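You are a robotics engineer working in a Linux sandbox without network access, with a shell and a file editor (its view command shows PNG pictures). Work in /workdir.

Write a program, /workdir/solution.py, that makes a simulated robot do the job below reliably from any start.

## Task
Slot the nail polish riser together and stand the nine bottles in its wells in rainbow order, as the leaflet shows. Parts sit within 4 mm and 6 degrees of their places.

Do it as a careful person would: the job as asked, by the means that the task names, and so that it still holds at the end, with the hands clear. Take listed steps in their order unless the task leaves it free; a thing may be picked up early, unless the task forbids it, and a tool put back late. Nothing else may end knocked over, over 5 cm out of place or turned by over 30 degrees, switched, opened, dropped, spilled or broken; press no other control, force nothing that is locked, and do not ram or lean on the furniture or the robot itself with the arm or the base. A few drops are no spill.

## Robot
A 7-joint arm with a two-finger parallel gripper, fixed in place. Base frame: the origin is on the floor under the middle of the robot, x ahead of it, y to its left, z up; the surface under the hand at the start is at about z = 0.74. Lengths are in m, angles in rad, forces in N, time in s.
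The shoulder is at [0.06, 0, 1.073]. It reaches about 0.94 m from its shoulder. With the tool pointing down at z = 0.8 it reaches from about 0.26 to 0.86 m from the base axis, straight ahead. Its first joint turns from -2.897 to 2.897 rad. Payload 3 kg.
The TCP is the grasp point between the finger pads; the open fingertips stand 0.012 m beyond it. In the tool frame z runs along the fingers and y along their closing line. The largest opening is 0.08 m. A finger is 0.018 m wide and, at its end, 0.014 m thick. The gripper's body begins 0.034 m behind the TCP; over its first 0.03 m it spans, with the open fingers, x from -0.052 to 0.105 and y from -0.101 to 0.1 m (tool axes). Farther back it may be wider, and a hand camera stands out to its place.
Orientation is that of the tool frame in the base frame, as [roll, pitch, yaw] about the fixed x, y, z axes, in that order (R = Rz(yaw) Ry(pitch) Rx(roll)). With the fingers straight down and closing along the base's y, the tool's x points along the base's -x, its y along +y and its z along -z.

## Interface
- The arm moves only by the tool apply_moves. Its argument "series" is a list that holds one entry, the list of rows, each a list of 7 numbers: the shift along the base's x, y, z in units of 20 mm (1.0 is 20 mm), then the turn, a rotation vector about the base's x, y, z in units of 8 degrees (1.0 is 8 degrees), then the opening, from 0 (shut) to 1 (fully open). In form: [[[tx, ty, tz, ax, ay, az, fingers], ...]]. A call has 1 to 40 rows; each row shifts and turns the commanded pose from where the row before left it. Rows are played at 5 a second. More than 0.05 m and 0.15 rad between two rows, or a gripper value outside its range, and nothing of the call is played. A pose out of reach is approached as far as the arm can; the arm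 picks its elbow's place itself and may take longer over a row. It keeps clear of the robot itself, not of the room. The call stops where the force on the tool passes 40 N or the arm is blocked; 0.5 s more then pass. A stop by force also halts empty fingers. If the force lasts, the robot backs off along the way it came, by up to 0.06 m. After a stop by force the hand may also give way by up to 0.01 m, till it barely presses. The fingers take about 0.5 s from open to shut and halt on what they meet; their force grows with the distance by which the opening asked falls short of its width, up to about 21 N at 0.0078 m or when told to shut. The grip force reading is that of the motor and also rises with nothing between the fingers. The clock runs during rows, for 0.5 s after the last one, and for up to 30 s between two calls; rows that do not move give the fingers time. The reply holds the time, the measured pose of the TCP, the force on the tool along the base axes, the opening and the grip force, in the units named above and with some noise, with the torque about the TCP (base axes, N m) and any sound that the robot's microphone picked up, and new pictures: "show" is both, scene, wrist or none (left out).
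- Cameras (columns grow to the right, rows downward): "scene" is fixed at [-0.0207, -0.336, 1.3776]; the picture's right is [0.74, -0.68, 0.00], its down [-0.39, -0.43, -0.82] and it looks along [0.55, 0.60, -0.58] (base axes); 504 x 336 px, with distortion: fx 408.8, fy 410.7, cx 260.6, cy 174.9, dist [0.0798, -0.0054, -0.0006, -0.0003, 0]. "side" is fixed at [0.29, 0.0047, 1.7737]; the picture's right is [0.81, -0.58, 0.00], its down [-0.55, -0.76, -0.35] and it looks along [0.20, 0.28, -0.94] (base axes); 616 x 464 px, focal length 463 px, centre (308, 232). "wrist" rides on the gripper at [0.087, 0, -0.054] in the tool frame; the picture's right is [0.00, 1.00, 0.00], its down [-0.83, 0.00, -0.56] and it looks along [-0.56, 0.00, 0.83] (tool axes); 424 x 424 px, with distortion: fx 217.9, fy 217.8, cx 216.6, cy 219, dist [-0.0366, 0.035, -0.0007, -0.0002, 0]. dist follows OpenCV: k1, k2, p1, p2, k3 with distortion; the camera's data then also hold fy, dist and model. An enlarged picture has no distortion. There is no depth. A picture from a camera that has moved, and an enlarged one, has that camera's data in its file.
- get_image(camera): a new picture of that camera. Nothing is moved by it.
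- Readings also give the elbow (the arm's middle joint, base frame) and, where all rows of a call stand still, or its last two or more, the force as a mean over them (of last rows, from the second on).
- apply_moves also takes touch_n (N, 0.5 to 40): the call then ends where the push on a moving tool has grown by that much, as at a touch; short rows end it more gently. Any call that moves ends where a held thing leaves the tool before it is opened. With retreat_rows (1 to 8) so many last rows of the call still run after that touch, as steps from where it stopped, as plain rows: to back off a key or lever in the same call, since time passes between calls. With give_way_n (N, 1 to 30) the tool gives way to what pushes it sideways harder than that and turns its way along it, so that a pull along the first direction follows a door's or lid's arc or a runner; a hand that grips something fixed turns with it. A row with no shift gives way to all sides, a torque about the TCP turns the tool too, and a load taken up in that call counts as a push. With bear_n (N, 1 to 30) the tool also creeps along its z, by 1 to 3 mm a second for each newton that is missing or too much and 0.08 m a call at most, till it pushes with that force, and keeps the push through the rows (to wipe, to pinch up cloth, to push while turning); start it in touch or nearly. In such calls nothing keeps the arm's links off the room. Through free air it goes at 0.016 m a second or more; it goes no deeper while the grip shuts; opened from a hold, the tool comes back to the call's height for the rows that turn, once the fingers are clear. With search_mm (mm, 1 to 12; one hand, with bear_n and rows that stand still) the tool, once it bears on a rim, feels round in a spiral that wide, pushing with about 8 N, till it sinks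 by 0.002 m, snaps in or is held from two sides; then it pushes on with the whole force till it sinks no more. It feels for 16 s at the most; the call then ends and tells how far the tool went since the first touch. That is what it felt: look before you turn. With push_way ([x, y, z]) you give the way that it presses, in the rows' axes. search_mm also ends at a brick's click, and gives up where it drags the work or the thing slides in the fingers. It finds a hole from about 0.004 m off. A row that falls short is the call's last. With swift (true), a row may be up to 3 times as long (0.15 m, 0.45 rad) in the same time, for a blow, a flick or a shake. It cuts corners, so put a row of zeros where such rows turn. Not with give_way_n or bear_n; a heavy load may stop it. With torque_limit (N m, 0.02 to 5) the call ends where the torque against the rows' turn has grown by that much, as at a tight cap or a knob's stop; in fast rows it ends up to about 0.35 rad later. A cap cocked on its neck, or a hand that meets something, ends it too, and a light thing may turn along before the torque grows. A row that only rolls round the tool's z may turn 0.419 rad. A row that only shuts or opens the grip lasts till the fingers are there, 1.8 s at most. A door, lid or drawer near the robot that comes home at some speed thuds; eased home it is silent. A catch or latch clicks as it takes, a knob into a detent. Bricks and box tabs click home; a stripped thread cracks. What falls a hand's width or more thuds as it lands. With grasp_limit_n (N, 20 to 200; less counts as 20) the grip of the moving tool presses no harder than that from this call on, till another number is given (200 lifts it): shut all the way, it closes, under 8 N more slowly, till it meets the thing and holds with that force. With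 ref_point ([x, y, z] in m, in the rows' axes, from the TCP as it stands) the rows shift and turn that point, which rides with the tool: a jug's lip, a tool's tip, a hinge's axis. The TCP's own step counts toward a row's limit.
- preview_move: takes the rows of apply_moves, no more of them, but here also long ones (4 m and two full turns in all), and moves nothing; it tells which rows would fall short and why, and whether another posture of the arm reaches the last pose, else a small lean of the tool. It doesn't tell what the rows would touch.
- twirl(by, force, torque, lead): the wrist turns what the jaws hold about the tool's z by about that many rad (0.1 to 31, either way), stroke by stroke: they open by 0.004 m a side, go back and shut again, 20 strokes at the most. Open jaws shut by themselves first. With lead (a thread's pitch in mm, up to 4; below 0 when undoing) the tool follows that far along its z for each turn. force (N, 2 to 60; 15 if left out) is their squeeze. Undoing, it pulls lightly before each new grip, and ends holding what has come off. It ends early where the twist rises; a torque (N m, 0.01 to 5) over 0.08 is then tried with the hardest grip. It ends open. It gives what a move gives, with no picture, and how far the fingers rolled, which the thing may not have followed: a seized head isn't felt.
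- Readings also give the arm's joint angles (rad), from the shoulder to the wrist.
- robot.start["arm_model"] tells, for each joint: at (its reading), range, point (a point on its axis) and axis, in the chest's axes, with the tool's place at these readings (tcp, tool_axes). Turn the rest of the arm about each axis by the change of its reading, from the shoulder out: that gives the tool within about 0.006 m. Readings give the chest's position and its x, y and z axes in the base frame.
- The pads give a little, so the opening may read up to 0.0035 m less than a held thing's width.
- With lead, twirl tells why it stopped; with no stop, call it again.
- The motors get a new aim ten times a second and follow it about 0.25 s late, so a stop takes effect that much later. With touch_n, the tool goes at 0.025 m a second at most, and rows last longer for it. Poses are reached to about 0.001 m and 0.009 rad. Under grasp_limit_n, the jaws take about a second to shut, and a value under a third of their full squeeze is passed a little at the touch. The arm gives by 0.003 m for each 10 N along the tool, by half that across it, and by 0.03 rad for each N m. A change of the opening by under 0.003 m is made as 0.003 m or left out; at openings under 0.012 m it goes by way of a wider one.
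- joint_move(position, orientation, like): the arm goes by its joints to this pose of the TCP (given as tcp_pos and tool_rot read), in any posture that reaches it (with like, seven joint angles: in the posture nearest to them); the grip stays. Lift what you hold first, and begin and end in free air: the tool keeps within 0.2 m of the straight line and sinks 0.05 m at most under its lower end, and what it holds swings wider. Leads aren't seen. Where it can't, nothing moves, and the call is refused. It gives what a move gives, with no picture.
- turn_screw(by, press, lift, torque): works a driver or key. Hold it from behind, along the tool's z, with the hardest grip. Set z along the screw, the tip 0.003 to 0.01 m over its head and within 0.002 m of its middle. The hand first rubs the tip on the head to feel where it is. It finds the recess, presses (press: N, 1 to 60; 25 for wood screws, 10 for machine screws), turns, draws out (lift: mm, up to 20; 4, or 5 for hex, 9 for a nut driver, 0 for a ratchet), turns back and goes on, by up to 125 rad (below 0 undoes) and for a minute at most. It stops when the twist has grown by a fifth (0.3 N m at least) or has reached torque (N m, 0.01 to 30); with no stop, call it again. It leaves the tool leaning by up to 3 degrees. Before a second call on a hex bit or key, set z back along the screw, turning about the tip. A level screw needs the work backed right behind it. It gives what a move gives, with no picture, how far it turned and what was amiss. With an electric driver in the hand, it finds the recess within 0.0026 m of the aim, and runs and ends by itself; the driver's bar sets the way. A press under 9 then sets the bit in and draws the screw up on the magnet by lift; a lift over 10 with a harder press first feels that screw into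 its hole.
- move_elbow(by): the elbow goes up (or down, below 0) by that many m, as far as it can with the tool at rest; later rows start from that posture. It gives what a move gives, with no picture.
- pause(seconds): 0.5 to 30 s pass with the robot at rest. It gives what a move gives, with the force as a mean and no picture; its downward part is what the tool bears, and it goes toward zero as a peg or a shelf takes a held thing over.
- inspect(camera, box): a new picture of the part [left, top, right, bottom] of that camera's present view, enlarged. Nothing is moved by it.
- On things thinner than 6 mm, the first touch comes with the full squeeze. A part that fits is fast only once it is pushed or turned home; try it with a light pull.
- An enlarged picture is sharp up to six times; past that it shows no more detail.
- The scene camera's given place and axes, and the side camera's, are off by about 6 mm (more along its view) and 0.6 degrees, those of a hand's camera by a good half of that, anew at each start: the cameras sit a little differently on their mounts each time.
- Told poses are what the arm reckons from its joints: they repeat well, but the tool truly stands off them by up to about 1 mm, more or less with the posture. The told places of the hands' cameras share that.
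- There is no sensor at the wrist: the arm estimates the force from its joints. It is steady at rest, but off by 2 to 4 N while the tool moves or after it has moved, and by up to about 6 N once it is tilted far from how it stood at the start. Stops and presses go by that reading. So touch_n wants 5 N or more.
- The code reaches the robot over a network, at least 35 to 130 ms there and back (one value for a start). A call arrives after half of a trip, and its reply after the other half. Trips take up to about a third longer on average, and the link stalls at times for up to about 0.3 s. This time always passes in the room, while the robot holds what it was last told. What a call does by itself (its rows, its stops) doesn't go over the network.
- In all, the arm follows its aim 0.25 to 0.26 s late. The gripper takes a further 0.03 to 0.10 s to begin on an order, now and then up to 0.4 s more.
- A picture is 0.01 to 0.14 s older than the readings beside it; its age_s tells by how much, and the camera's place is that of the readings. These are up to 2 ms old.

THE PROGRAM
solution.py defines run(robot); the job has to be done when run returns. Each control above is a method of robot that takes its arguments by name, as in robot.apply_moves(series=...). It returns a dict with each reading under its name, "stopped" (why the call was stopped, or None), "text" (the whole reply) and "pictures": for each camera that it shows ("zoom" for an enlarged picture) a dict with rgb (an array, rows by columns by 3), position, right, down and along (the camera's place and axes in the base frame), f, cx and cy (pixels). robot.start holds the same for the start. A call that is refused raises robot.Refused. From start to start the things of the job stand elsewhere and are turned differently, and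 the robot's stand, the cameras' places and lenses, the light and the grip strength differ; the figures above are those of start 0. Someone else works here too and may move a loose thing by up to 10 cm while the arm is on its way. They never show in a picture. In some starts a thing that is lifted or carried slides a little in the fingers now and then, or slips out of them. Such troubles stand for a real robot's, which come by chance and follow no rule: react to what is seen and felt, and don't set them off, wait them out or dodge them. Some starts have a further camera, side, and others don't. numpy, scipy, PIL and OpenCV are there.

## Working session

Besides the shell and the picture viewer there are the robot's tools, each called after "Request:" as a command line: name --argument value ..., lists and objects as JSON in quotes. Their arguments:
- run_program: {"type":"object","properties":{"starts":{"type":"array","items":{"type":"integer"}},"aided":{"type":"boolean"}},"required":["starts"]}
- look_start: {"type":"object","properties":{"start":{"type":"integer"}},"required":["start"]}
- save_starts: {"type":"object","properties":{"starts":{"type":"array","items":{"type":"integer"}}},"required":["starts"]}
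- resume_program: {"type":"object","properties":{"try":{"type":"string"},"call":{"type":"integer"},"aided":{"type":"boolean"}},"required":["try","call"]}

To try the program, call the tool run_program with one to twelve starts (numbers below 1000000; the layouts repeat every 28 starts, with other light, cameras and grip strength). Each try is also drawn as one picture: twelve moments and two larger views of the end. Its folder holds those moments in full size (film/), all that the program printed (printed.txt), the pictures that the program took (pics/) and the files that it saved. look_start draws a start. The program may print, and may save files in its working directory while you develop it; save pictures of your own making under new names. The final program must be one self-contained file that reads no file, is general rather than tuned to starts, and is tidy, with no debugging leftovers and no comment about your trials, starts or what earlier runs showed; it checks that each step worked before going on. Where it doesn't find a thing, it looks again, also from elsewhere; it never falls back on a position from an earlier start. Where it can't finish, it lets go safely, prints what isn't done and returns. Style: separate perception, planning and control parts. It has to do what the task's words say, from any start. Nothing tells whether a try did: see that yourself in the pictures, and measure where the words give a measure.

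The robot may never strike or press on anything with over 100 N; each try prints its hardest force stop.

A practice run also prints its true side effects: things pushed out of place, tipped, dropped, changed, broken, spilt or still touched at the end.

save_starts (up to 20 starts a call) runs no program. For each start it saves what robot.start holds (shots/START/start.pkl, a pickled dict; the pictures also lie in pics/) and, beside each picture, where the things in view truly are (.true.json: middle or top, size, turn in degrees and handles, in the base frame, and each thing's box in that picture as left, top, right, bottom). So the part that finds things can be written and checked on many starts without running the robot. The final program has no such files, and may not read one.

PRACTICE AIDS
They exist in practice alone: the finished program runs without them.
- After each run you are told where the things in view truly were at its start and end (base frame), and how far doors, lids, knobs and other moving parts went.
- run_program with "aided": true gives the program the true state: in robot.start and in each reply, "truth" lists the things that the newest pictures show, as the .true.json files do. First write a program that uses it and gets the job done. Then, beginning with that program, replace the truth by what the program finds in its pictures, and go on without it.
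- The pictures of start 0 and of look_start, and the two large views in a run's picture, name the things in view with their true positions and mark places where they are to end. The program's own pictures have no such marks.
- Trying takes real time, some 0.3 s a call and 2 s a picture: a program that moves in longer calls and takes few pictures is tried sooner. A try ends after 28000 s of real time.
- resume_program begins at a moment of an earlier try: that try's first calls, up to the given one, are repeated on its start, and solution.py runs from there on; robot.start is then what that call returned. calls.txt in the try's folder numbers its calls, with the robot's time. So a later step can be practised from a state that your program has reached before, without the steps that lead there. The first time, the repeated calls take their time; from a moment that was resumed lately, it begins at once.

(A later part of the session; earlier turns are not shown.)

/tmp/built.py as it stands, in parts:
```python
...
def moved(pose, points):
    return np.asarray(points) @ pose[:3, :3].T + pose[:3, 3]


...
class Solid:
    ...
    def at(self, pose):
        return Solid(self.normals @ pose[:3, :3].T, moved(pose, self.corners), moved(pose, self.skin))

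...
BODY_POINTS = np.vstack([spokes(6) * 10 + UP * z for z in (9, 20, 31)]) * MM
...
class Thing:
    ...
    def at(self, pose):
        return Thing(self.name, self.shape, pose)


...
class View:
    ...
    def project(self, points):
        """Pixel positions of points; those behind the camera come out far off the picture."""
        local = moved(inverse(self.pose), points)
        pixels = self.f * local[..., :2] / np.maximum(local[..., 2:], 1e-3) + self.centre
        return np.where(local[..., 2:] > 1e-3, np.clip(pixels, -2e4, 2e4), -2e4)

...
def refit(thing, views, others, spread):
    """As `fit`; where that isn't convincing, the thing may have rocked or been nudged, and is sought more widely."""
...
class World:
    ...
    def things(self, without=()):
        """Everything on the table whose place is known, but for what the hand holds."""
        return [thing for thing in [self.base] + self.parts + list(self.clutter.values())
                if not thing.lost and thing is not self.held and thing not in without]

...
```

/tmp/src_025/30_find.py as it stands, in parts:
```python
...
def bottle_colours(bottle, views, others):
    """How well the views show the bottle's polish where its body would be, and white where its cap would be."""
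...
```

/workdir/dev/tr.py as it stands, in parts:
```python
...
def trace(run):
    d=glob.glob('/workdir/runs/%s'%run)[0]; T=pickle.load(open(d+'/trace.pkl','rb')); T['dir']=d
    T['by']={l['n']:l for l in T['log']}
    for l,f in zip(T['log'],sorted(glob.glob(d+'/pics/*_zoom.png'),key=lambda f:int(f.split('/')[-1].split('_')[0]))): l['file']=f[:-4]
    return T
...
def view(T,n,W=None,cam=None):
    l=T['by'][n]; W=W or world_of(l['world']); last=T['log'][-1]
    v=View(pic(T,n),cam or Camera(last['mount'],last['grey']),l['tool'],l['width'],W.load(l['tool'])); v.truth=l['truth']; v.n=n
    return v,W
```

```bash
cd /workdir; cat src/25_fit.py src/35_world.py
```

```text
DIRECTIONS = 8


def edge_distances(view):
    """For each of several directions, every pixel's distance from an edge of the picture that faces that way."""
    if "edges" not in view.cache:
        smooth = cv2.GaussianBlur(view.image, (0, 0), 0.8)
        gain = 160 / (cv2.GaussianBlur(smooth.mean(-1), (0, 0), 3) + 40)
        slopes = np.stack([cv2.Sobel(smooth, cv2.CV_32F, *order) * gain[..., None] for order in ((1, 0), (0, 1))])
        channel = (slopes ** 2).sum(0).argmax(-1)
        dx, dy = np.take_along_axis(slopes, channel[None, ..., None], -1)[..., 0]
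        edges = cv2.Canny(dx.astype(np.int16), dy.astype(np.int16), 20, 36, L2gradient=True) > 0
        facing = np.arctan2(dy, dx)
        layers = []
        for direction in np.arange(DIRECTIONS) * np.pi / DIRECTIONS:
            chosen = edges & (np.cos(2 * (facing - direction)) > np.cos(2 * np.pi / DIRECTIONS))
            layers.append(cv2.distanceTransform((~chosen).astype(np.uint8), cv2.DIST_L2, 3))
        view.cache["edges"] = np.minimum(np.stack(layers), 255).astype(np.uint8)
    return view.cache["edges"]


def in_sight(view, points, things, margin):
    """Which points no thing hides from the view."""
    seen = np.ones(len(points), bool)
    for thing in things if len(points) else ():
        rays, offset = unit(points - view.eye), thing.middle - view.eye
        if np.linalg.norm(np.cross(rays, offset), axis=1).min() < thing.shape.radius + 2 * MM:
            back = inverse(thing.pose)
            for solid in thing.shape.solids:
                seen &= ~solid.blocks(moved(back, view.eye), moved(back, points), margin)
    return seen


class Outline:
    """The samples of a thing's edges that a view should show, with their places and normals in the picture."""

    def __init__(self, view, thing, others, held=False):
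        edges, rotation = open_edges(thing, others), thing.pose[:3, :3]
        points = moved(thing.pose, edges[:, POINT])
        toward = (view.eye - points) @ rotation
        face, flank = ((edges[:, side] * toward).sum(1) > 0 for side in (FACE, FLANK))
        keep = (face != flank) | (face & flank & (edges[:, CREASE] > 0))
        self.possible = max(keep.sum(), 1)
        pixels = view.project(points)
        keep &= (sample(view.free if held else view.clear, pixels) > 0.99)
        keep &= ((pixels > 4) & (pixels < view.size - 5)).all(1)
        keep[keep] = in_sight(view, points[keep], [thing], -0.7 * MM) & in_sight(view, points[keep], others, 1 * MM)
        edges, points, self.pixels = edges[keep], points[keep], pixels[keep]
        self.view, self.local, self.bright = view, edges[:, POINT], edges[:, BRIGHT] > 0
        self.scale = view.f / np.linalg.norm(points - view.eye, axis=1)
        self.tangents = unit(view.project(points + 1e-4 * edges[:, TANGENT] @ rotation.T) - self.pixels)
        self.normals = self.tangents[:, ::-1] * (1, -1)
        onto_face = edges[:, FACE] * (edges[:, FACE] * edges[:, FLANK]).sum(1, keepdims=True) - edges[:, FLANK]
        side = ((view.project(points + 1e-4 * onto_face @ rotation.T) - self.pixels) * self.normals).sum(1)
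        self.normals *= np.where(side < 0, -1, 1)[:, None]
        self.slack = 0.6 + 0.3 * MM * self.scale

    def __len__(self):
        return len(self.local)

    def nearness(self, poses, blur):
        """For each pose of the thing, how many of the samples then lie near a like edge of the picture."""
        stride = max(1, len(self) // 120)
        local = self.local[::stride]
        pixels = np.round(self.view.project(local @ poses[:, :3, :3].transpose(0, 2, 1) + poses[:, None, :3, 3]))
        columns, rows = np.moveaxis(np.clip(pixels, 0, self.view.size - 1).astype(int), -1, 0)
        facing = np.round(yaw_of(self.normals[::stride].T) / np.pi * DIRECTIONS).astype(int) % DIRECTIONS
        gaps = edge_distances(self.view)[facing, rows, columns]
        return np.maximum(0, 1 - gaps / (1.5 + blur * self.scale[::stride])).sum(1) * stride

    def measure(self):
        """Finds the steps in the picture across each sample: how far off they lie and how distinct they are."""
        offsets = np.arange(-9, 10) * np.maximum(self.slack, 1)[:, None] * 0.7
        along = np.array([-1.4, 0, 1.4])[:, None, None, None] * self.tangents[:, None]
        profiles = sample(self.view.image, self.pixels[:, None] + offsets[..., None] * self.normals[:, None] + along)
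        profiles = profiles.mean(0)
        slopes = gaussian_filter1d(profiles, 1.0, axis=1, order=1) / 0.7
        strength = np.sqrt((slopes ** 2).mean(-1)) * 160 / (profiles.mean((1, 2))[:, None] + 40)
        strength *= ~self.bright[:, None] | (slopes.sum(-1) > 0)
        before, at, after = strength[:, :-2], strength[:, 1:-1], strength[:, 2:]
        peak = (at > before) & (at >= after)
        between = 0.5 * (after - before) / np.maximum(2 * at - before - after, 1e-6)
        self.steps = offsets[:, 1:-1] + peak * between * (offsets[:, 1:2] - offsets[:, :1])
        self.strength = peak * at
        return self

    def misses(self, pose, tolerance):
        """With the thing at `pose`: each sample's way to its best step (in units of its slack), and its weight."""
        shifts = self.shifts(pose)
        gaps = (self.steps - shifts[:, None]) / self.slack[:, None]
        weights = ramp(self.strength, 1.2, 4) * np.exp(-0.5 * (gaps / tolerance) ** 2)
        best = (weights * np.minimum(self.strength, 25) ** 0.5).argmax(1)[:, None]
        return np.take_along_axis(gaps, best, 1)[:, 0], np.take_along_axis(weights, best, 1)[:, 0]

    def shifts(self, pose):
        return ((self.view.project(moved(pose, self.local)) - self.pixels) * self.normals).sum(1)


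@dataclass
class Fit:
    """A pose fitted to pictures: the share of the edges in sight that `match`, the share `shown`, and their `count`."""
    pose: np.ndarray
    match: float = 0.0
    shown: float = 0.0
    count: int = 0


def outlines_of(thing, views, others, held=False):
    others = [other for other in others if other.name != thing.name]
    return [outline for view in views if len(outline := Outline(view, thing, others, held)) >= 8]


def settle(unknowns, outlines, pose_for, tolerances):
    """Least squares over the unknowns, each with a prior of 0 +- 1, that bring the outlines onto their steps."""
    def shifts(values):
        pose = pose_for(values)
        return np.concatenate([outline.shifts(pose) / outline.slack for outline in outlines])

    here = shifts(unknowns)
    rates = np.column_stack([(shifts(unknowns + 1e-3 * step) - here) / 1e-3 for step in np.eye(len(unknowns))])
    for tolerance in tolerances:
        pose = pose_for(unknowns)
        gaps, weights = np.hstack([outline.misses(pose, tolerance) for outline in outlines])
        weighted = rates.T * weights / 2
        unknowns = unknowns + np.linalg.solve(weighted @ rates + np.eye(len(unknowns)), weighted @ gaps - unknowns)
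    return unknowns


def fit(thing, views, others, spread, frame=None, held=False):
    """Fits a thing to the views' edges. `spread`: its doubt along (mm) and about (degrees) the axes of `frame`."""
    frame = flat_pose(*thing.middle, yaw_of(thing.pose[:3, 0])) if frame is None else frame
    spread = np.asarray(spread, float) * np.repeat([MM, DEG], 3)
    relative = inverse(frame) @ thing.pose

    def pose_for(values):
        steps = np.atleast_2d(values) * spread
        poses = np.tile(np.eye(4), (len(steps), 1, 1))
        poses[:, :3, :3], poses[:, :3, 3] = Rotation.from_rotvec(steps[:, 3:]).as_matrix(), steps[:, :3]
        return (frame @ poses @ relative).reshape(np.shape(values)[:-1] + (4, 4))

    def refined(values):
        for tolerances in ((2.0, 1.5, 1.5, 1.0), (1.0, 0.8, 0.8)):
            outlines = [outline.measure() for outline in outlines_of(thing.at(pose_for(values)), views, others, held)]
            if not outlines:
                return Fit(thing.pose)
            values = settle(values, outlines, pose_for, tolerances)
        weights = np.concatenate([outline.misses(pose_for(values), 1.0)[1] for outline in outlines])
        shown = max(len(outline) / outline.possible for outline in outlines)
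        return Fit(pose_for(values), weights.mean(), shown, len(weights))

    random = np.random.default_rng(0)
    sway = np.linalg.norm(spread[:3]) + thing.shape.radius * np.linalg.norm(spread[3:])
    swarm, width = np.zeros((1, 6)), 1.0
    while width * sway > 1 * MM and (outlines := outlines_of(thing.at(pose_for(swarm[0])), views, others, held)):
        count = 1500 if width == 1 else 500
        swarm = np.vstack([swarm, swarm[random.integers(len(swarm), size=count)] + width * random.normal(size=(count, 6))])
        scores = sum(outline.nearness(pose_for(swarm), 0.3 * width * sway) for outline in outlines)
        scores = scores / sum(map(len, outlines)) - 0.003 * (swarm ** 2).sum(1)
        swarm, width = swarm[np.argsort(-scores)[:25]], width * 0.55
    near, far = refined(np.zeros(6)), refined(swarm[0])
    return far if far.match > near.match + 0.01 else near


def refit(thing, views, others, spread):
    """As `fit`; where that isn't convincing, the thing may have rocked or been nudged, and is sought more widely."""
    result = fit(thing, views, others, spread)
    if result.count >= 25 and result.match < 0.8:
        wider = fit(thing, views, others, np.maximum(spread, (5, 5, 3, 3, 3, 3)))
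        if wider.count > 80 and wider.match > max(result.match + 0.08, thing.shape.match + 0.05):
            return wider
    return result


def calibrate(thing, views, others):
    """The camera's true place on the hand against its told one, from views of one thing taken from all sides."""
    seen = [fit(thing, [view], others, (6, 6, 4, 1.5, 1.5, 2)) for view in views]
    pairs = [(view, one) for view, one in zip(views, seen) if one.match > 0.55 and one.shown > 0.5]
    if len(pairs) < 4:
        return None
    outlines = [outlines_of(thing.at(one.pose), [view], others)[0].measure() for view, one in pairs]
    aims = [outline.misses(one.pose, 0.8) for outline, (_, one) in zip(outlines, pairs)]
    spread = np.array([4 * MM] * 3 + [0.4 * DEG] * 3 + [10 * MM] * 3 + [3 * DEG] * 3)

    def residuals(values):
        mount, change = (pose_of(*part) for part in (values * spread).reshape(2, 2, 3))
        rows = [values]
        for outline, (gaps, weights) in zip(outlines, aims):
            view = outline.view
            pose = view.pose @ inverse(view.told @ mount) @ thing.pose @ change
            rows.append((outline.shifts(pose) / outline.slack - gaps) * np.sqrt(weights / 2))
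        return np.concatenate(rows)

    result = least_squares(residuals, np.zeros(12), loss="soft_l1")
    if np.sqrt(np.mean(result.fun[12:] ** 2)) > 0.8:
        return None
    return pose_of(*(result.x[:6] * spread[:6]).reshape(2, 3))


@dataclass(eq=False)
class Place:
    """Where a part belongs, in the frame of the riser's base, how deep it goes in, and the places that it rests on."""
    name: str
    shape: Shape
    pose: np.ndarray
    depth: float
    rests_on: tuple = ()

    def takes(self, part):
        return part.shape is self.shape and (self.shape is not BOTTLE or part.name == self.name)


def leaflet_places():
    """The places in the leaflet's order: panels, shelves, then the bottles row by row from the top."""
    floor = BOARD - SLOT_DEPTH
    panels = tuple(Place(side + " panel", PANEL, pose_of((x, 0, floor)), SLOT_DEPTH)
                   for side, x in (("left", -SLOT_X), ("right", SLOT_X)))
    shelves = [Place(level + " shelf", SHELF, pose_of((0, y, floor + z)), TAB_HEIGHT, panels)
               for level, y, z in zip(("bottom", "middle", "top"), STEP_Y, TREAD_Z)]
    bottles = [Place(colour, BOTTLE, shelf.pose @ pose_of((x, 0, BOARD - WELL_DEPTH)), WELL_DEPTH, (shelf,))
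               for row, shelf in zip(RAINBOW, reversed(shelves)) for colour, x in zip(row, WELL_X)]
    return [*panels, *shelves, *bottles]


PLACES = leaflet_places()


class World:
    """What is believed about the table and everything on it, and how pictures keep that up to date."""

    def __init__(self, felt):
        self.set_felt(felt)
        self.base = Thing("base", BASE, felt, lost=True)
        self.parts = [Thing("panel %d" % i, PANEL, felt, lost=True) for i in (1, 2)]
        self.parts += [Thing("shelf %d" % i, SHELF, felt, lost=True) for i in (1, 2, 3)]
        self.parts += [Thing(colour, BOTTLE, felt, lost=True) for colour in COLOURS]
        self.clutter = {}
        self.seated = {}                       # the part in each place of the riser that is filled
        self.held, self.hold = None, None      # the part in the hand, and its pose in the tool frame

    def set_felt(self, felt):
        """Sets the felt's pose, and with it the floor of the work and the leaflet that leans behind it."""
        self.felt = felt
        self.floor = [Thing("felt", FELT, felt), Thing("table", Shape([box((-2e3, 2e3), (-2e3, 2e3), (-99, 0), 2e3)]), felt)]
        self.leaflet = Thing("leaflet", Shape([box((-450, 450), (0, 200), (0, 330), 500)]),
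                             felt @ pose_of((0, FELT_HALF[1] + 10 * MM, 0), (-25 * DEG, 0, 0)))

    def things(self, without=()):
        """Everything on the table whose place is known, but for what the hand holds."""
        return [thing for thing in [self.base] + self.parts + list(self.clutter.values())
                if not thing.lost and thing is not self.held and thing not in without]

    def load(self, tool):
        """The held part as it is with the hand at this pose, or None."""
        return self.held and self.held.at(tool @ self.hold)

    def missing(self):
        return [thing for thing in [self.base] + self.parts if thing.lost]

    def felt_inset(self, points):
        """How far inside the felt's edge these points lie."""
        return (FELT_HALF - np.abs(moved(inverse(self.felt), points)[..., :2])).min(-1)

    def riser(self):
        """The base and the parts that sit in their places on it, in the leaflet's order."""
        return [self.base] + [self.seated[place] for place in PLACES if place in self.seated]

    def loose(self):
        riser = self.riser()
        return [part for part in self.things(without=riser) if part in self.parts]

    def carriers(self, place):
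        """The (place, part) pairs that a part rests on in this place."""
        return [(other, self.seated[other]) for other in place.rests_on if other in self.seated]

    def bears(self, place):
        """Whether another part rests on the one in this place."""
        return any(place in other.rests_on for other in self.seated)

    def seat(self, place):
        """The pose that a part gets in this place, going by the parts that carry it."""
        nominal = self.base.pose @ place.pose
        seats = [aligned(part.shape, part.pose, nominal) @ inverse(other.pose) for other, part in self.carriers(place)]
        if len(seats) != 2:
            return seats[0] @ place.pose if seats else nominal
        left, right = (moved(seat @ place.pose, (x, 0, TAB_HEIGHT / 2)) for seat, x in zip(seats, (-SLOT_X, SLOT_X)))
        across, up = unit(right - left), nominal[:3, 2]
        return frame_of((left + right) / 2 - up * TAB_HEIGHT / 2, across, np.cross(up, across), up)

    def note_places(self):
        """Notes which parts sit in their places. A part that bears another one can't have left its place."""
        for place in [place for place in PLACES if not self.bears(place)]:
            self.seated.pop(place, None)
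            seat = self.seat(place)
            for part in self.things() if len(self.carriers(place)) == len(place.rests_on) else ():
                if place.takes(part) and distance(part.pose, seat) < 4.5 * MM:
                    if mismatch(part.shape, part.pose, seat)[1] < 7 * DEG:
                        self.seated[place] = part

    def take(self, part, tool, grip):
        """Notes that the hand has closed on a part, which the pads centre between them."""
        self.held, self.hold = part, inverse(grip)
        self.hold[[0, 2], 3] = (inverse(tool) @ aligned(part.shape, part.pose, tool @ self.hold))[[0, 2], 3]

    def measure(self, part, views, spread, doubt=0.05):
        """Fits a part near where it is believed to be. Returns whether it is there; None if it is out of sight."""
        others = self.things(without=[part])
        result = refit(part, views, others, spread)
        if result.count < 25:
            return None
        there = result.match > part.shape.match - doubt
        if there and part.shape is BOTTLE:
            there = bottle_colours(part.at(result.pose), views, others)[0] > 0.2
        if there:
            part.pose = result.pose
        return bool(there)

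    def measure_hold(self, view):
        """Fits the held part in the hand, where it may have slid or swung. Returns whether it is there."""
        def attempt(slide, spread):
            guess = self.load(shifted(view.tool, -UP * slide * MM))
            return fit(guess, [view], self.things(), spread, view.tool, held=True)

        self.held.pose = view.tool @ self.hold
        best = attempt(0, (1.5, 0.4, 1, 0.5, 1.5, 0.5))
        if best.count < 50:
            return True                     # mostly hidden; the fingers' width tells that it is there
        results = []
        if best.match < 0.8:
            results += [attempt(slide, (4, 0.5, 4, 0.7, 6, 0.7)) for slide in (0, 7, 14, 21)]
        if max(result.match for result in [best] + results) < 0.7:
            results.append(attempt(8, (12, 1, 12, 2, 25, 2)))
        best = max([best] + [result for result in results if result.count > 50 and result.match > best.match + 0.05],
                   key=lambda result: result.match)
        # A bottle's cap is centred better by the pads than by a picture, which only tells whether it has slid.
        change = np.linalg.norm(moved(best.pose - self.held.pose, self.held.shape.corners), axis=1).max()
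        if best.match > 0.6 and (self.held.shape is not BOTTLE or change > 2.5 * MM):
            self.held.pose, self.hold = best.pose, inverse(view.tool) @ best.pose
        return best.match > 0.6

    def measure_riser(self, views, spread):
        """As `measure`, for the base and everything that sits on it, as one."""
        members = self.riser()
        riser = joined("riser", members)
        result = refit(riser, views, self.things(without=members), spread)
        if result.count < 25:
            return None
        there = result.match > riser.shape.match
        shift, turn = mismatch(BASE, result.pose, riser.pose)
        swayed = len(self.seated) <= 2 and (shift > 2.5 * MM or turn > 1.5 * DEG)     # as panels do without a shelf
        if swayed or not there:
            bare = refit(self.base, views, self.things(), spread)
            if bare.match > BASE.match and bare.count > 40:
                result, there = bare, True
        if there:
            self.carry_along(members, result.pose)
        return bool(there)

    @staticmethod
    def carry_along(members, pose):
        change = pose @ inverse(members[0].pose)
        for member in members:
            member.pose = change @ member.pose

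    def review(self, view):
        """Marks as lost every loose part that this view ought to show well, and doesn't."""
        for part in self.loose():
            outline = Outline(view, part, self.things(without=[part]))
            if len(outline) > 0.5 * outline.possible and outline.scale.mean() > 0.6 / MM:
                pose = part.pose
                part.lost = self.measure(part, [view], (1.5, 1.5, 1, 0.5, 0.5, 0.5)) is False
                if distance(part.pose, pose) < 4 * MM:
                    part.pose = pose        # one look from the side tells less than the looks that found it

    def recheck(self, views):
        """Measures the parts anew in these views, and marks as lost those that are no longer there."""
        if not self.base.lost and self.measure_riser(views, (4, 4, 1, 1, 1, 2)) is False:
            self.base.lost = True
        for part in self.loose():
            part.lost = self.measure(part, views, (3, 3, 2, 2, 2, 2)) is False
        for place in reversed(PLACES if not self.base.lost else []):
            if place in self.seated and not self.bears(place):
                if self.measure(self.seated[place], views, (1, 1, 1, 1, 1, 1), doubt=0.1) is False:
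                    self.seated.pop(place).lost = True
        self.note_places()

    def inspect(self, views):
        """As `recheck`, in views of the riser. While it is being built, its base may rock and its panels may lean."""
        for member in self.riser() if len(self.seated) <= 5 else ():
            self.measure(member, views, (3, 3, 3, 3, 3, 3))
        self.recheck(views)

    def find_base(self, views):
        """Looks for the bare base anywhere; or, with what was fitted to it, round about where it was."""
        members = self.riser()
        others = self.things(without=members)
        if not self.seated:
            poses = [aligned(BASE, pose, flat_pose(0, 0, 0, yaw_of(pose[:3, 3]) - np.pi / 2))
                     for pose in find_parts(BASE, views, self.felt, others, 1)]
        else:
            empty = [member for member in members if member.shape is not BOTTLE]
            risers = [joined("riser", things) for things in {tuple(members), tuple(empty)}]
            fits = [fit(riser.at(shifted(riser.pose, (*shift, 0))), views[-2:], others, (14, 14, 2, 1, 1, 8))
                    for riser in risers for shift in itertools.product(np.arange(-90, 91, 45) * MM, repeat=2)]
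            fits = [result for result in fits if result.match > 0.6 and result.count > 100]
            poses = [max(fits, key=lambda result: result.match).pose] if fits else []
        for pose in poses:
            self.carry_along(members, pose)
            self.base.lost = False

    def find_first_base(self, views):
        """Looks for the base in one view at a time, as views don't agree before their camera is calibrated."""
        for view in views:
            if self.base.lost:
                self.find_base([view])

    def find_surroundings(self, views):
        self.set_felt(fit(self.floor[0], views, [self.base], (8, 8, 0, 0, 0, 1.2)).pose)
        if cloth := find_cloth(views, self.felt):
            self.clutter["cloth"] = cloth

    def find_in_places(self, views):
        """Looks for lost parts that have dropped into a place of the riser or onto its rim."""
        for place, rim in itertools.product(PLACES, (False, True)):
            carriers = self.carriers(place)
            others = self.things(without=[self.base] + [carrier for _, carrier in carriers])
            for part in self.missing() if place not in self.seated and len(carriers) == len(place.rests_on) else ():
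                guess = part.at(shifted(self.seat(place), UP * place.depth * rim))
                if part.shape is place.shape and not overlaps(guess, others):
                    if self.measure(guess, views, (2, 2, 3, 3, 3, 2), doubt=0) and not overlaps(guess, others):
                        part.pose, part.lost = guess.pose, False
                        others.append(part)
                        self.note_places()

    def find(self, views, thorough=False):
        """Looks for the lost things in these views; if `thorough`, also for fallen ones and on top of the riser."""
        if self.base.lost:
            self.find_base(views)
        if thorough and not self.base.lost:
            self.find_in_places(views)
        levels = [FELT_Z - 2 * MM] + [FELT_Z + z for z in (BOARD, *(TREAD_Z + 22 * MM)) if thorough]
        for odd, shape in itertools.product((False, True)[:1 + thorough], (SHELF, PANEL)):
            wanted = [part for part in self.missing() if part.shape is shape]
            others = self.things(without=self.clutter.values())
            poses = find_parts(shape, views, self.felt, others, len(wanted), levels[:3] if odd else levels, odd) if wanted else []
            for part, pose in zip(wanted, poses):
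                part.pose, part.lost = pose, False
            if shape is PANEL and len(poses) == 2 and (holder := holder_under(poses)) is not None:
                self.clutter["holder"] = Thing("holder", HOLDER, holder)
        for bottle in self.missing():
            pose = find_bottle(bottle.name, views, self.felt, self.things(), levels) if bottle.shape is BOTTLE else None
            if pose is not None:
                bottle.pose, bottle.lost = pose, False
        self.note_places()
```

```bash
cd /workdir; cat src/70_job.py
```

```text
# ======================================================================================
# The job
# ======================================================================================

class Setback(Exception):
    """A step didn't work out. The job takes a new look and goes on from what it finds."""


class Stuck(Exception):
    """The job can't go on."""


class Lookout:
    """Takes the hand to where it can see, and keeps the world model up to date."""

    def __init__(self, arm, world, planner):
        self.arm, self.world, self.planner = arm, world, planner

    def cross(self, end):
        path = self.planner.path(self.arm.aim, end, max(self.arm.width, self.arm.opening))
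        trouble = self.arm.follow(path) if path else "there is no free way"
        if trouble:
            raise Setback(trouble)

    def travel(self, end):
        """Goes to a pose. Over many moves the elbow drifts sideways; it is then first brought up again, in free air."""
        if self.arm.twist > (1.2 if self.world.held else 0.5):
            rest = self.planner.resting_pose(self.arm.aim)
            self.cross(rest)
            with suppress(self.arm.robot.Refused):
                self.arm.take_posture(Reach.posture(rest))
        self.cross(end)

    def look(self, zoom=1.0, toward=None):
        return self.arm.look(self.world.load, zoom, toward)

    def views_of(self, target, away, sides, zoom=1.0):
        """Views of a point from these (turn, pitch) sides in degrees, as far as the arm can get there."""
        views = []
        for turn, pitch in sides:
            pose = self.planner.viewpoint(self.arm.eye, target, away, yaw_of(target) + turn * DEG, pitch * DEG)
            if pose is not None:
                self.travel(pose)
                views.append(self.look(zoom))
        return views

    def overview(self, turn=0, pitch=23):
        """Views that together cover the felt and the table round it."""
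        targets = [moved(self.world.felt, (x, -0.12, FELT_Z - TABLE_Z)) for x in (-0.3, 0, 0.3)]
        if np.linalg.norm(targets[0] - self.arm.pose[:3, 3]) > np.linalg.norm(targets[-1] - self.arm.pose[:3, 3]):
            targets.reverse()
        return [view for target in targets for view in self.views_of(target, 0.46, [(turn, pitch)])]

    def survey(self):
        """Finds the felt and the base, calibrates the hand's camera on the base, then finds the other things."""
        world, camera = self.world, self.arm.camera
        for turn, pitch in ((0, 23), (60, 10), (-60, 10)):
            views = self.overview(turn, pitch)
            felt, score = find_felt(views) if views else (None, 0)
            if score > 0.3:
                world.set_felt(felt)
                camera.grey = felt_grey(views, felt)
                world.find_first_base(views)
            if not world.base.lost:
                break
        else:
            raise Stuck("the base is nowhere to be seen")
        close = self.views_of(world.base.middle, 0.34, ((-80, 6), (0, 26), (0, -6), (90, 17), (170, 11)), 1.8)
        mount = calibrate(world.base, views + close, [])
        if mount is None:
            world.base.lost = True
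            raise Setback("the views of the base don't agree")
        camera.mount = mount
        world.measure_riser(close, (5, 5, 4, 2, 2, 2))
        world.find_surroundings(views)
        world.find(views)
        bottles = [part.middle for part in world.loose() if part.shape is BOTTLE]
        if bottles:
            views += self.views_of(np.mean(bottles, 0), 0.36, ((90, 3), (0, 26)), 1.5)
            world.recheck(views)
            world.find(views)

    def search(self):
        """Looks for what is lost, or else at what is needed next: first where it was, then all over the table."""
        world = self.world
        for stage, (turn, pitch) in enumerate(((0, 15), (0, 23), (70, 10), (-70, 10))):
            wanted = world.missing() + [part for part, _ in self.planner.tasks()] + [world.base]
            last_seen = wanted[0].middle * (1, 1, 0) + UP * (FELT_Z + 20 * MM)
            views = self.overview(turn, pitch) if stage else []
            views += self.views_of(last_seen, 0.36, ((turn + 45, pitch), (turn - 45, pitch)))
            if views:
                world.recheck(views)
                missing = world.missing()
                world.find(views, thorough=True)
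                for part in [part for part in missing if not part.lost and part is not world.base]:
                    self.confirm(part, views)
            if not world.missing():
                return

    def confirm(self, part, views):
        """Checks a part that has been found in a strange place in a closer view of its own."""
        if part.shape is not BOTTLE or tilt_of(part.pose) > 5 * DEG:
            close = self.views_of(part.middle, 0.26, ((0, 10),), 1.3)
            part.lost = (self.world.measure(part, close, (3, 3, 3, 4, 4, 3)) is False
                         or self.world.measure(part, views + close, (1, 1, 1, 1, 1, 1)) is False)

    def inspect_riser(self):
        """Checks every part of the riser in new views from both sides of its front."""
        world = self.world
        front = wrapped(yaw_of(world.base.pose[:3, 1]) - yaw_of(world.base.middle)) / DEG
        views = self.views_of(world.base.middle + UP * 70 * MM, 0.33, ((front - 30, 15), (front + 30, 15)), 1.4)
        world.inspect(views)


class Handler:
    """Carries out moves, and checks each of their steps in a picture."""

    # Where a part is tried next (mm from where it seems to belong) after it has met the rim of its place.
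    TRIALS = ((0, 0), (0, 0), (0, -1.3), (0, 1.3), (1.3, 0), (-1.3, 0), (0, -2.5), (0, 2.5), (2.5, 0), (-2.5, 0))

    def __init__(self, arm, world, lookout):
        self.arm, self.world, self.lookout = arm, world, lookout

    def feel(self, *waypoints):
        if trouble := self.arm.feel(waypoints):
            raise Setback(trouble)

    def go(self, pose):
        if trouble := self.arm.follow([pose], 20 * MM):
            raise Setback(trouble)

    def rise(self, height):
        self.go(shifted(self.arm.aim, UP * height))

    def close_look(self, shape, pose):
        return self.lookout.look(1.5 if shape is BOTTLE else 1.0, moved(pose, shape.middle))

    def check_surroundings(self, view):
        known = self.world.loose()
        self.world.review(view)
        if gone := [part for part in known if part.lost]:
            raise Setback("%s is no longer where it was" % gone[0].name)

    def check_hold(self, view):
        if not self.world.measure_hold(view):
            raise Setback("%s isn't seen in the hand" % self.world.held.name)

    def locate(self, move, view, spread):
        """The pose at which the hand has the move's grip on its part, as this view shows the part."""
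        part = move.part
        if part.shape is BOTTLE and tilt_of(part.pose) < 3.5 * DEG:
            part.pose, spread = pose_of(part.middle - BOTTLE.middle), (*spread[:3], 0, 0, 0)
        if not self.world.measure(part, [view], spread):
            part.lost = True
            raise Setback("%s is no longer where it was" % part.name)
        shift, turn = mismatch(part.shape, part.pose, move.pick.part)
        if shift > 5 * MM or turn > 6 * DEG:
            raise Setback("%s lies a little differently" % part.name)
        return aligned(part.shape, part.pose, move.pick.part) @ move.grip.pose

    def pick(self, move):
        arm, part = self.arm, move.part
        arm.opening = move.pick.opening
        self.lookout.travel(shifted(move.pick.tool, UP * HOVER))
        view = self.lookout.look()
        tool = self.locate(move, view, (3, 3, 1, 1, 1, 2))
        self.check_surroundings(view)
        self.feel(shifted(tool, UP * 60 * MM), tool)
        tool = self.locate(move, self.close_look(part.shape, part.pose), (1.5, 1.5, 0.7, 0.7, 0.7, 1))
        if distance(tool, arm.pose) > 2 * MM:
            self.feel(tool)
        arm.set_fingers(0)
        if abs(arm.width - move.grip.width) > 4 * MM:
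            arm.set_fingers(move.pick.opening)
            part.lost = True
            raise Setback("the fingers didn't close on %s" % part.name)
        self.world.take(part, arm.pose, move.grip.pose)
        if part.shape is PANEL and gap_between(part, self.world.base) < -2 * MM:    # leaning, it would jam in its slot
            self.go(self.tool_for(stood_along(part.pose, self.world.base.pose[:3, 2])))
        self.rise(25 * MM)

    def carry(self, move):
        """Takes the held part to above where it is to go. Returns whether it is still held as it was."""
        hold = self.world.hold
        self.lookout.travel(shifted(move.put.tool, UP * HOVER))
        view = self.lookout.look()
        self.check_hold(view)
        if not move.place:
            self.check_surroundings(view)
        elif self.measure_seat(move, view, (3, 3, 1, 0.5, 0.5, 1.5)) is None:
            self.world.base.lost = True
            raise Setback("the riser is no longer where it was")
        shift, turn = mismatch(move.part.shape, hold, self.world.hold)
        return shift < 25 * MM and turn < 6 * DEG

    def measure_seat(self, move, view, spread):
        """The pose that the move's part gets in its place, as this view shows the riser; None if it isn't there."""
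        world, place = self.world, move.place
        if world.measure_riser([view], spread) is False:
            return None
        for _, carrier in world.carriers(place):
            world.measure(carrier, [view], (0.5, 0.5, 0.3, 0.2, 0.4, 0.2))
        seat = aligned(place.shape, world.seat(place), move.put.part)
        if distance(seat, move.put.part) > 5 * MM:
            raise Setback("the riser stands a little differently")
        return seat

    def tool_for(self, pose, lift=0.0, offset=(0, 0)):
        """The hand's pose that has the held part at this pose, lifted and shifted along the part's own x and y."""
        return shifted(pose, UP * lift + pose[:3, :2] @ offset) @ inverse(self.world.hold)

    def put(self, move):
        """Puts the held part where it is to go. Returns whether the look from above leaves no doubt about it."""
        if move.place:
            self.insert(move)
        else:
            self.set_down(move)
        self.release(move)
        if move.place:
            shift, turn = mismatch(move.part.shape, move.part.pose, self.world.seat(move.place))
            tied = len(self.world.seated) > 3       # panels may lean in their slots till the first shelf rights them
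            return shift < 3 * MM and turn < 2 * DEG and tied
        return True

    def press(self, seat, offset, force):
        """Pushes the held part toward its seat with up to this force. Returns how far its highest end stays out."""
        part = self.world.held
        trouble = self.arm.feel([self.tool_for(seat, -(force / 3 + 1) * MM, offset)], force, 3 * MM)
        if self.arm.width < 2 * MM:
            raise Setback(trouble)
        self.check_hold(self.close_look(part.shape, seat))
        return moved(aligned(part.shape, part.pose, seat) - seat, part.shape.corners)[:, 2].max()

    def insert(self, move):
        """Lowers the held part into its place; where it meets the rim, lifts it, looks again and tries anew."""
        world, part, depth, hold = self.world, move.part, move.place.depth, self.world.hold
        seat = aligned(part.shape, world.seat(move.place), move.put.part)
        self.feel(self.tool_for(seat, 55 * MM), self.tool_for(seat, depth + 12 * MM))
        trials = list(self.TRIALS)
        while trials:
            offset = np.array(trials.pop(0)) * MM
            view = self.close_look(part.shape, seat)
            self.check_hold(view)
            if mismatch(part.shape, hold, world.hold)[1] > 8 * DEG:
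                raise Setback("%s has swung in the fingers" % part.name)
            seat = self.measure_seat(move, view, (1, 1, 0.5, 0.2, 0.2, 0.4))
            if seat is None:
                raise Setback("the riser isn't seen well enough")
            self.go(self.tool_for(seat, depth + 5 * MM, offset))
            height = self.press(seat, offset, 7)
            if 3 * MM < height < depth - 1.5 * MM:
                height = self.press(seat, offset, 14)
            if height < depth / 2 and mismatch(part.shape, part.pose, seat)[0] < 6 * MM:
                if height < -1.2 * MM:      # the base has rocked under the push, and is let up gently
                    self.arm.follow([shifted(self.arm.aim, -UP * height)], 1 * MM)
                part.pose = seat
                return
            if part.pose[:3, 2] @ seat[:3, 1] > 0.7 * DEG:      # it has caught at its front, and belongs farther back
                trials.sort(key=lambda trial: (np.hypot(*trial), -trial[1]))
            self.rise(depth + 9 * MM + seat[2, 3] - part.pose[2, 3])
        raise Setback("%s won't go into its place" % part.name)

    def set_down(self, move):
        self.feel(self.tool_for(move.put.part, 55 * MM), self.tool_for(move.put.part, 15 * MM))
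        self.check_hold(self.close_look(move.part.shape, move.put.part))
        self.arm.feel([self.tool_for(move.put.part, 6 * MM), self.tool_for(move.put.part, -5 * MM)], 6, 3 * MM)
        move.part.pose = self.arm.pose @ self.world.hold

    def release(self, move):
        world, part = self.world, move.part
        self.arm.set_fingers(move.put.opening)
        world.held = None
        self.rise(HOVER)
        view = self.lookout.look()
        if move.place:
            world.measure_riser([view], (1, 1, 0.5, 0.2, 0.2, 0.4))
        part.lost = not world.measure(part, [view], (0.7, 0.7, 0.5, 0.5, 0.7, 0.5) if move.place else (2, 2, 2, 1, 1, 2))
        world.note_places()
        if part.lost:
            raise Setback("%s didn't stay where it was put" % part.name)


class Job:
    """Works through the leaflet, one move at a time, from whatever state the pictures show."""

    PATIENCE = 28       # how many steps may follow one another without the riser growing

    def __init__(self, robot):
        self.robot = robot
        self.arm = Arm(robot)
        self.world = World(find_felt([View(robot.start["pictures"]["scene"])])[0])
        self.planner = Planner(Reach(robot.start), self.world)
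        self.lookout = Lookout(self.arm, self.world, self.planner)
        self.handler = Handler(self.arm, self.world, self.lookout)
        self.patience = self.PATIENCE
        self.surveyed = False
        self.sought = []        # what was still missing after the last search
        self.unsure = False     # whether something was amiss at the riser since it was last inspected
        self.move = None

    def search(self):
        missing = len(self.world.missing())
        self.unsure |= self.world.base.lost
        self.lookout.search()
        self.sought = self.world.missing()
        if len(self.sought) >= missing:
            self.patience -= self.PATIENCE // 4

    def step(self):
        """Does the next thing that is called for. Returns whether the job is seen to be done."""
        world, planner = self.world, self.planner
        if not self.surveyed:
            self.lookout.survey()
            self.surveyed = True
        elif world.base.lost or not set(world.missing()) <= set(self.sought):
            self.search()
        elif self.unsure or not planner.open_places():
            self.lookout.inspect_riser()
            self.unsure = False
            return not world.missing() and not planner.open_places()
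        elif world.held:
            if not planner.put_down(self.move):
                raise Stuck("there is no room to put %s down" % world.held.name)
            if self.handler.carry(self.move):
                self.unsure = not self.handler.put(self.move)
        elif move := planner.next_move():
            planner.tried.append((move.part.name, move.grip))
            self.move = move
            self.handler.pick(move)
        else:
            self.search()
            raise Setback("the next part can't be seen or can't be got at")
        return False

    def recover(self):
        """After a setback: notes a part that has slipped out, lifts the hand clear, and gives up a move that keeps failing."""
        arm, world = self.arm, self.world
        if world.held and arm.width < self.move.grip.width - 5 * MM:
            world.held.pose, world.held.lost = arm.pose @ world.hold, True
            world.held = None
            arm.wait(2.0)
        if not all(self.planner.are_free([arm.aim], OPEN, 8 * MM, -np.inf)):
            arm.feel([shifted(arm.aim, UP * HOVER)], 20)
        if world.held:
            self.unsure |= self.move.place is not None
            self.move.setbacks += 1
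            if self.move.setbacks % 3 == 0:
                self.planner.put_away(self.move, away_from=world.held)

    def work(self):
        most = 0
        while self.patience > 0:
            try:
                if self.step():
                    return
            except (Setback, self.robot.Refused) as setback:
                print("Setback:", setback)
                self.recover()
            self.patience -= 1
            if len(self.world.seated) > most:
                most, self.patience = len(self.world.seated), self.PATIENCE
        raise Stuck("it isn't getting any further")

    def let_go(self):
        """Puts down what the hand still holds, on a free spot if there is one, and lifts the hand clear."""
        arm = self.arm
        with suppress(Setback, self.robot.Refused):
            if self.world.held and self.planner.put_away(self.move):
                self.handler.carry(self.move)
                self.handler.put(self.move)
        if self.world.held:
            arm.feel([shifted(arm.aim, UP * (TABLE_Z - arm.aim[2, 3]))], 7)
            arm.set_fingers(arm.width + 10 * MM)
        arm.feel([shifted(arm.aim, UP * max(0, TABLE_Z + 0.25 - arm.aim[2, 3]))], 20)


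def run(robot):
    job = Job(robot)
    try:
        job.work()
        print("The riser is built and the nine bottles stand in rainbow order.")
    except Stuck as reason:
        job.let_go()
        undone = [place.name for place in PLACES if job.world.base.lost or place not in job.world.seated]
        print("Stopped: %s. Not in place: %s." % (reason, ", ".join(undone)))
```

```bash
cd /workdir; ls runs/030_start157 | head -20; grep -n "pink" runs/030_start157/trace.txt | head -40; cat dev/tr.py
```

```text
calls.txt
film
film.png
pics
printed.txt
solution.py
trace.pkl
trace.txt
195: 257   488 PICK pink -> pink cost 4.0 at [ 0.206 -0.404  0.754] tilt 89 pick [-45. -23.  -0.] put [-121.   66.    1.] open 34 real 1698s
196: 259   493   measure pink True m 0.94 n 138 [ 1.  -1.5  0.1 -0.9 -0.4  0. ] 
197: 261   497   measure pink False m 0.91 n 115 [ 0.  0. -0. -0.  0. -0.] 
198: 261   497 SETBACK pink is no longer where it was
201: 268   515   measure pink True m 0.83 n 136 [ 0.7 -0.1  0.5  0.4  0.5  0.4] 
202: 268   515 PICK pink -> pink cost 4.6 at [ 0.206 -0.404  0.755] tilt 89 pick [-45. -23.   0.] put [-121.   66.    1.] open 34 real 1778s
203: 270   519   measure pink True m 0.95 n 138 [ 0.4 -0.2  0.9 -0.1 -0.1 -0. ] 
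204: 272   523   measure pink True m 0.92 n 116 [-0.1  0.6 -0.8 -0.  -0.2  0. ] 
205: 274   526 PUT pink -> pink
215: 284   543   measure pink True m 0.92 n 125 [ 0.8  0.6 -0.  -0.   0.1 -0. ] 
from lib import *
import json
def trace(run):
    d=glob.glob('/workdir/runs/%s'%run)[0]; T=pickle.load(open(d+'/trace.pkl','rb')); T['dir']=d
    T['by']={l['n']:l for l in T['log']}
    for l,f in zip(T['log'],sorted(glob.glob(d+'/pics/*_zoom.png'),key=lambda f:int(f.split('/')[-1].split('_')[0]))): l['file']=f[:-4]
    return T
def world_of(sn):
    W=World(sn['felt'])
    for t,(n,p,lost) in zip([W.base]+W.parts,sn['things']): t.pose,t.lost=frame_of(p[:3,3],*p[:3,:3].T),lost
    for k,(p,lo,hi) in sn['clutter'].items():
        W.clutter[k]=Thing(k,HOLDER if k=='holder' else Shape([box(*zip(lo/MM,hi/MM),12)]),p)
    W.held=next((t for t in W.parts if t.name==sn['held']),None); W.hold=sn['hold']
    W.by={t.name:t for t in [W.base]+W.parts}
    if 'seated' in sn: W.seated={p:W.by[sn['seated'][p.name]] for p in PLACES if p.name in sn['seated']}
    else: W.note_places()
    return W
def pic(T,n,kind='zoom'):
    f=T['by'][n]['file']; p=json.load(open(f+'.json')); p['rgb']=cv2.imread(f+'.png')[...,::-1].copy(); return p
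def view(T,n,W=None,cam=None):
    l=T['by'][n]; W=W or world_of(l['world']); last=T['log'][-1]
    v=View(pic(T,n),cam or Camera(last['mount'],last['grey']),l['tool'],l['width'],W.load(l['tool'])); v.truth=l['truth']; v.n=n
    return v,W
```

```bash
cd /workdir; sed -n 185,216p runs/030_start157/trace.txt; cat runs/030_start157/printed.txt; grep -n "def bottle_colours" -A32 src/30_find.py; cd dev; python - <<'E'
from tr import *
T=trace('030_start157')
ims=[]
for n in (259,261,270,272):
    v,W=view(T,n)
    p=W.by['pink']
    o=W.things(without=[p])
    r=refit(p,[v],o,(1.5,1.5,.7,.7,.7,1))
    print(n,r.match,r.count,bottle_colours(p.at(r.pose),[v],o))
    im=v.rgb.copy()
    for q in v.project(moved(r.pose,BODY_POINTS)): cv2.circle(im,tuple(np.round(q).astype(int)),2,(0,255,0),1)
    ims.append(cv2.resize(im,(480,480)))
cv2.imwrite('/tmp/p157.png',np.vstack([np.hstack(ims[:2]),np.hstack(ims[2:])])[...,::-1])
E
```

```text
 249   477   hold True m 0.84 n 102 [0. 0. 0. 0. 0. 0.] 
 249   477   riser True m 0.85 n 630 [ 0.2  0.3  0.1  0.1 -0.1 -0. ] 
 249   477   measure shelf 1 True m 0.94 n 126 [-0.   0.  -0.1 -0.   0.   0. ] 
 251   481   hold True m 0.87 n 102 [ 2.2 -0.1 -1.2  0.1 -0.9 -0. ] 
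 251   481   riser True m 0.88 n 213 [-0.4 -0.3  0.  -0.1  0.1  0.1] 
 251   481   measure shelf 1 True m 0.94 n 88 [0.  0.1 0.  0.  0.1 0. ] 
 254   485   hold True m 0.69 n 84 [ 0.  0.  0.  0. -0. -0.] 
 254   485   PRESS 7 height 1.1 [-1.  -0.1  1.1 -0.   0.2 -0. ]
 257   488   riser True m 0.85 n 777 [ 0.6  0.2 -0.2  0.  -0.1 -0.1] 
 257   488   measure black True m 0.90 n 113 [-0.3 -0.3 -0.1  0.   0.1  0. ] 
 257   488 PICK pink -> pink cost 4.0 at [ 0.206 -0.404  0.754] tilt 89 pick [-45. -23.  -0.] put [-121.   66.    1.] open 34 real 1698s
 259   493   measure pink True m 0.94 n 138 [ 1.  -1.5  0.1 -0.9 -0.4  0. ] 
 261   497   measure pink False m 0.91 n 115 [ 0.  0. -0. -0.  0. -0.] 
 261   497 SETBACK pink is no longer where it was
 266   509   riser True m 0.76 n 249 [-0.1 -0.   0.4  0.1 -0.1 -0.3] 
 266   509 find -> missing []
 268   515   measure pink True m 0.83 n 136 [ 0.7 -0.1  0.5  0.4  0.5  0.4] 
 268   515 PICK pink -> pink cost 4.6 at [ 0.206 -0.404  0.755] tilt 89 pick [-45. -23.   0.] put [-121.   66.    1.] open 34 real 1778s
 270   519   measure pink True m 0.95 n 138 [ 0.4 -0.2  0.9 -0.1 -0.1 -0. ] 
 272   523   measure pink True m 0.92 n 116 [-0.1  0.6 -0.8 -0.  -0.2  0. ] 
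 274   526 PUT pink -> pink
 276   532   hold True m 0.99 n 50 [ 0.  0.  0.  0. -0.  0.] 
 276   532   riser True m 0.89 n 1090 [-0.1  0.5 -0.5 -0.1  0.4  0.5] 
 276   532   measure shelf 1 True m 0.96 n 36 [ 0.  -0.1  0.   0.  -0.  -0. ] 
 278   536   hold True m 0.94 n 50 [ 0.  0.  0.  0. -0.  0.] 
 278   536   riser True m 0.90 n 635 [ 0.4 -0.1  0.3  0.  -0.  -0.1] 
 278   536   measure shelf 1 True m 0.95 n 31 [-0.   0.  -0.  -0.  -0.1  0. ] 
 281   540   hold True m 0.96 n 65 [ 0.  0.  0.  0. -0.  0.] 
 281   540   PRESS 7 height 0.1 [ 0.5  0.8  0.1  0.1 -0.1  0. ]
 284   543   riser True m 0.89 n 1070 [-0.3  0.1 -0.3 -0.   0.   0.1] 
 284   543   measure pink True m 0.92 n 125 [ 0.8  0.6 -0.  -0.   0.1 -0. ] 
 288   556 JOINT MOVE [-1.34 -0.14  0.64  2.17  0.09  1.08 -0.13] -> [-0.75 -0.11  0.06  2.18  0.01  1.07 -0.08] None [ 0.5  0.2 -0.3] held None
Setback: stopped in row 3: the held thing left the tool; the commanded pose is now the measured one
Setback: pink is no longer where it was
The riser is built and the nine bottles stand in rainbow order.
188:def bottle_colours(bottle, views, others):
189-    """How well the views show the bottle's polish where its body would be, and white where its cap would be."""
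190-    others = [other for other in others if other.name != bottle.name]
191-    seen = []
192-    for name, local, screens in ((bottle.name, BODY_POINTS, [CAP]), ("white", CAP_POINTS, [CAP_DOT, BOTTLE.solids[0]])):
193-        points, values = moved(bottle.pose, local), [[0.3]]
194-        for view in views:
195-            eye, pixels = moved(inverse(bottle.pose), view.eye), view.project(points)
196-            clear = (sample(view.clear, pixels) > 0.99) & in_sight(view, points, others, 1 * MM)
197-            for screen in screens:
198-                clear &= ~screen.blocks(eye, local, 1 * MM)
199-            values.append(sample(tint(view, name), pixels[clear]))
200-        seen.append(np.concatenate(values).mean())
201-    return seen
202-
203-
204-def bottle_attitudes(middle, level):
205-    """The ways a bottle can lean or lie with the middle of its body over this point."""
206-    for tilt, out in itertools.product(np.array([20, 42, 65, 90]) * DEG, spokes(24)):
207-        axis = out * np.sin(tilt) + UP * np.cos(tilt)
208-        foot = middle - 18 * MM * axis
209-        yield axis_pose((foot[0], foot[1], level + BOTTLE_RADIUS * np.sin(tilt)), axis)
210-
211-
212-def bottle_credit(bottle, match, views, others):
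213-    """How sure it is that this bottle is where a fit with this match has put it."""
214-    body, cap = bottle_colours(bottle, views, others)
215-    return match * ramp(body, 0.15, 0.5) * ramp(cap, 0.3, 0.65)
216-
217-
218-def find_bottle(colour, views, felt, others, levels=(FELT_Z - 3 * MM,)):
219-    """The pose of the bottle of this colour, or None."""
220-    others = [other for other in others if other.name != colour]
259 0.9267838095285387 138 [np.float64(0.7141482263803482), np.float64(0.8948301174423912)]
261 0.9135726029370145 115 [np.float64(0.17893106751143933), np.float64(0.3)]
270 0.9477377316930579 138 [np.float64(0.7185880031436682), np.float64(0.8427442789077759)]
272 0.9236706706789581 116 [np.float64(0.289532770216465), np.float64(0.3)]
```

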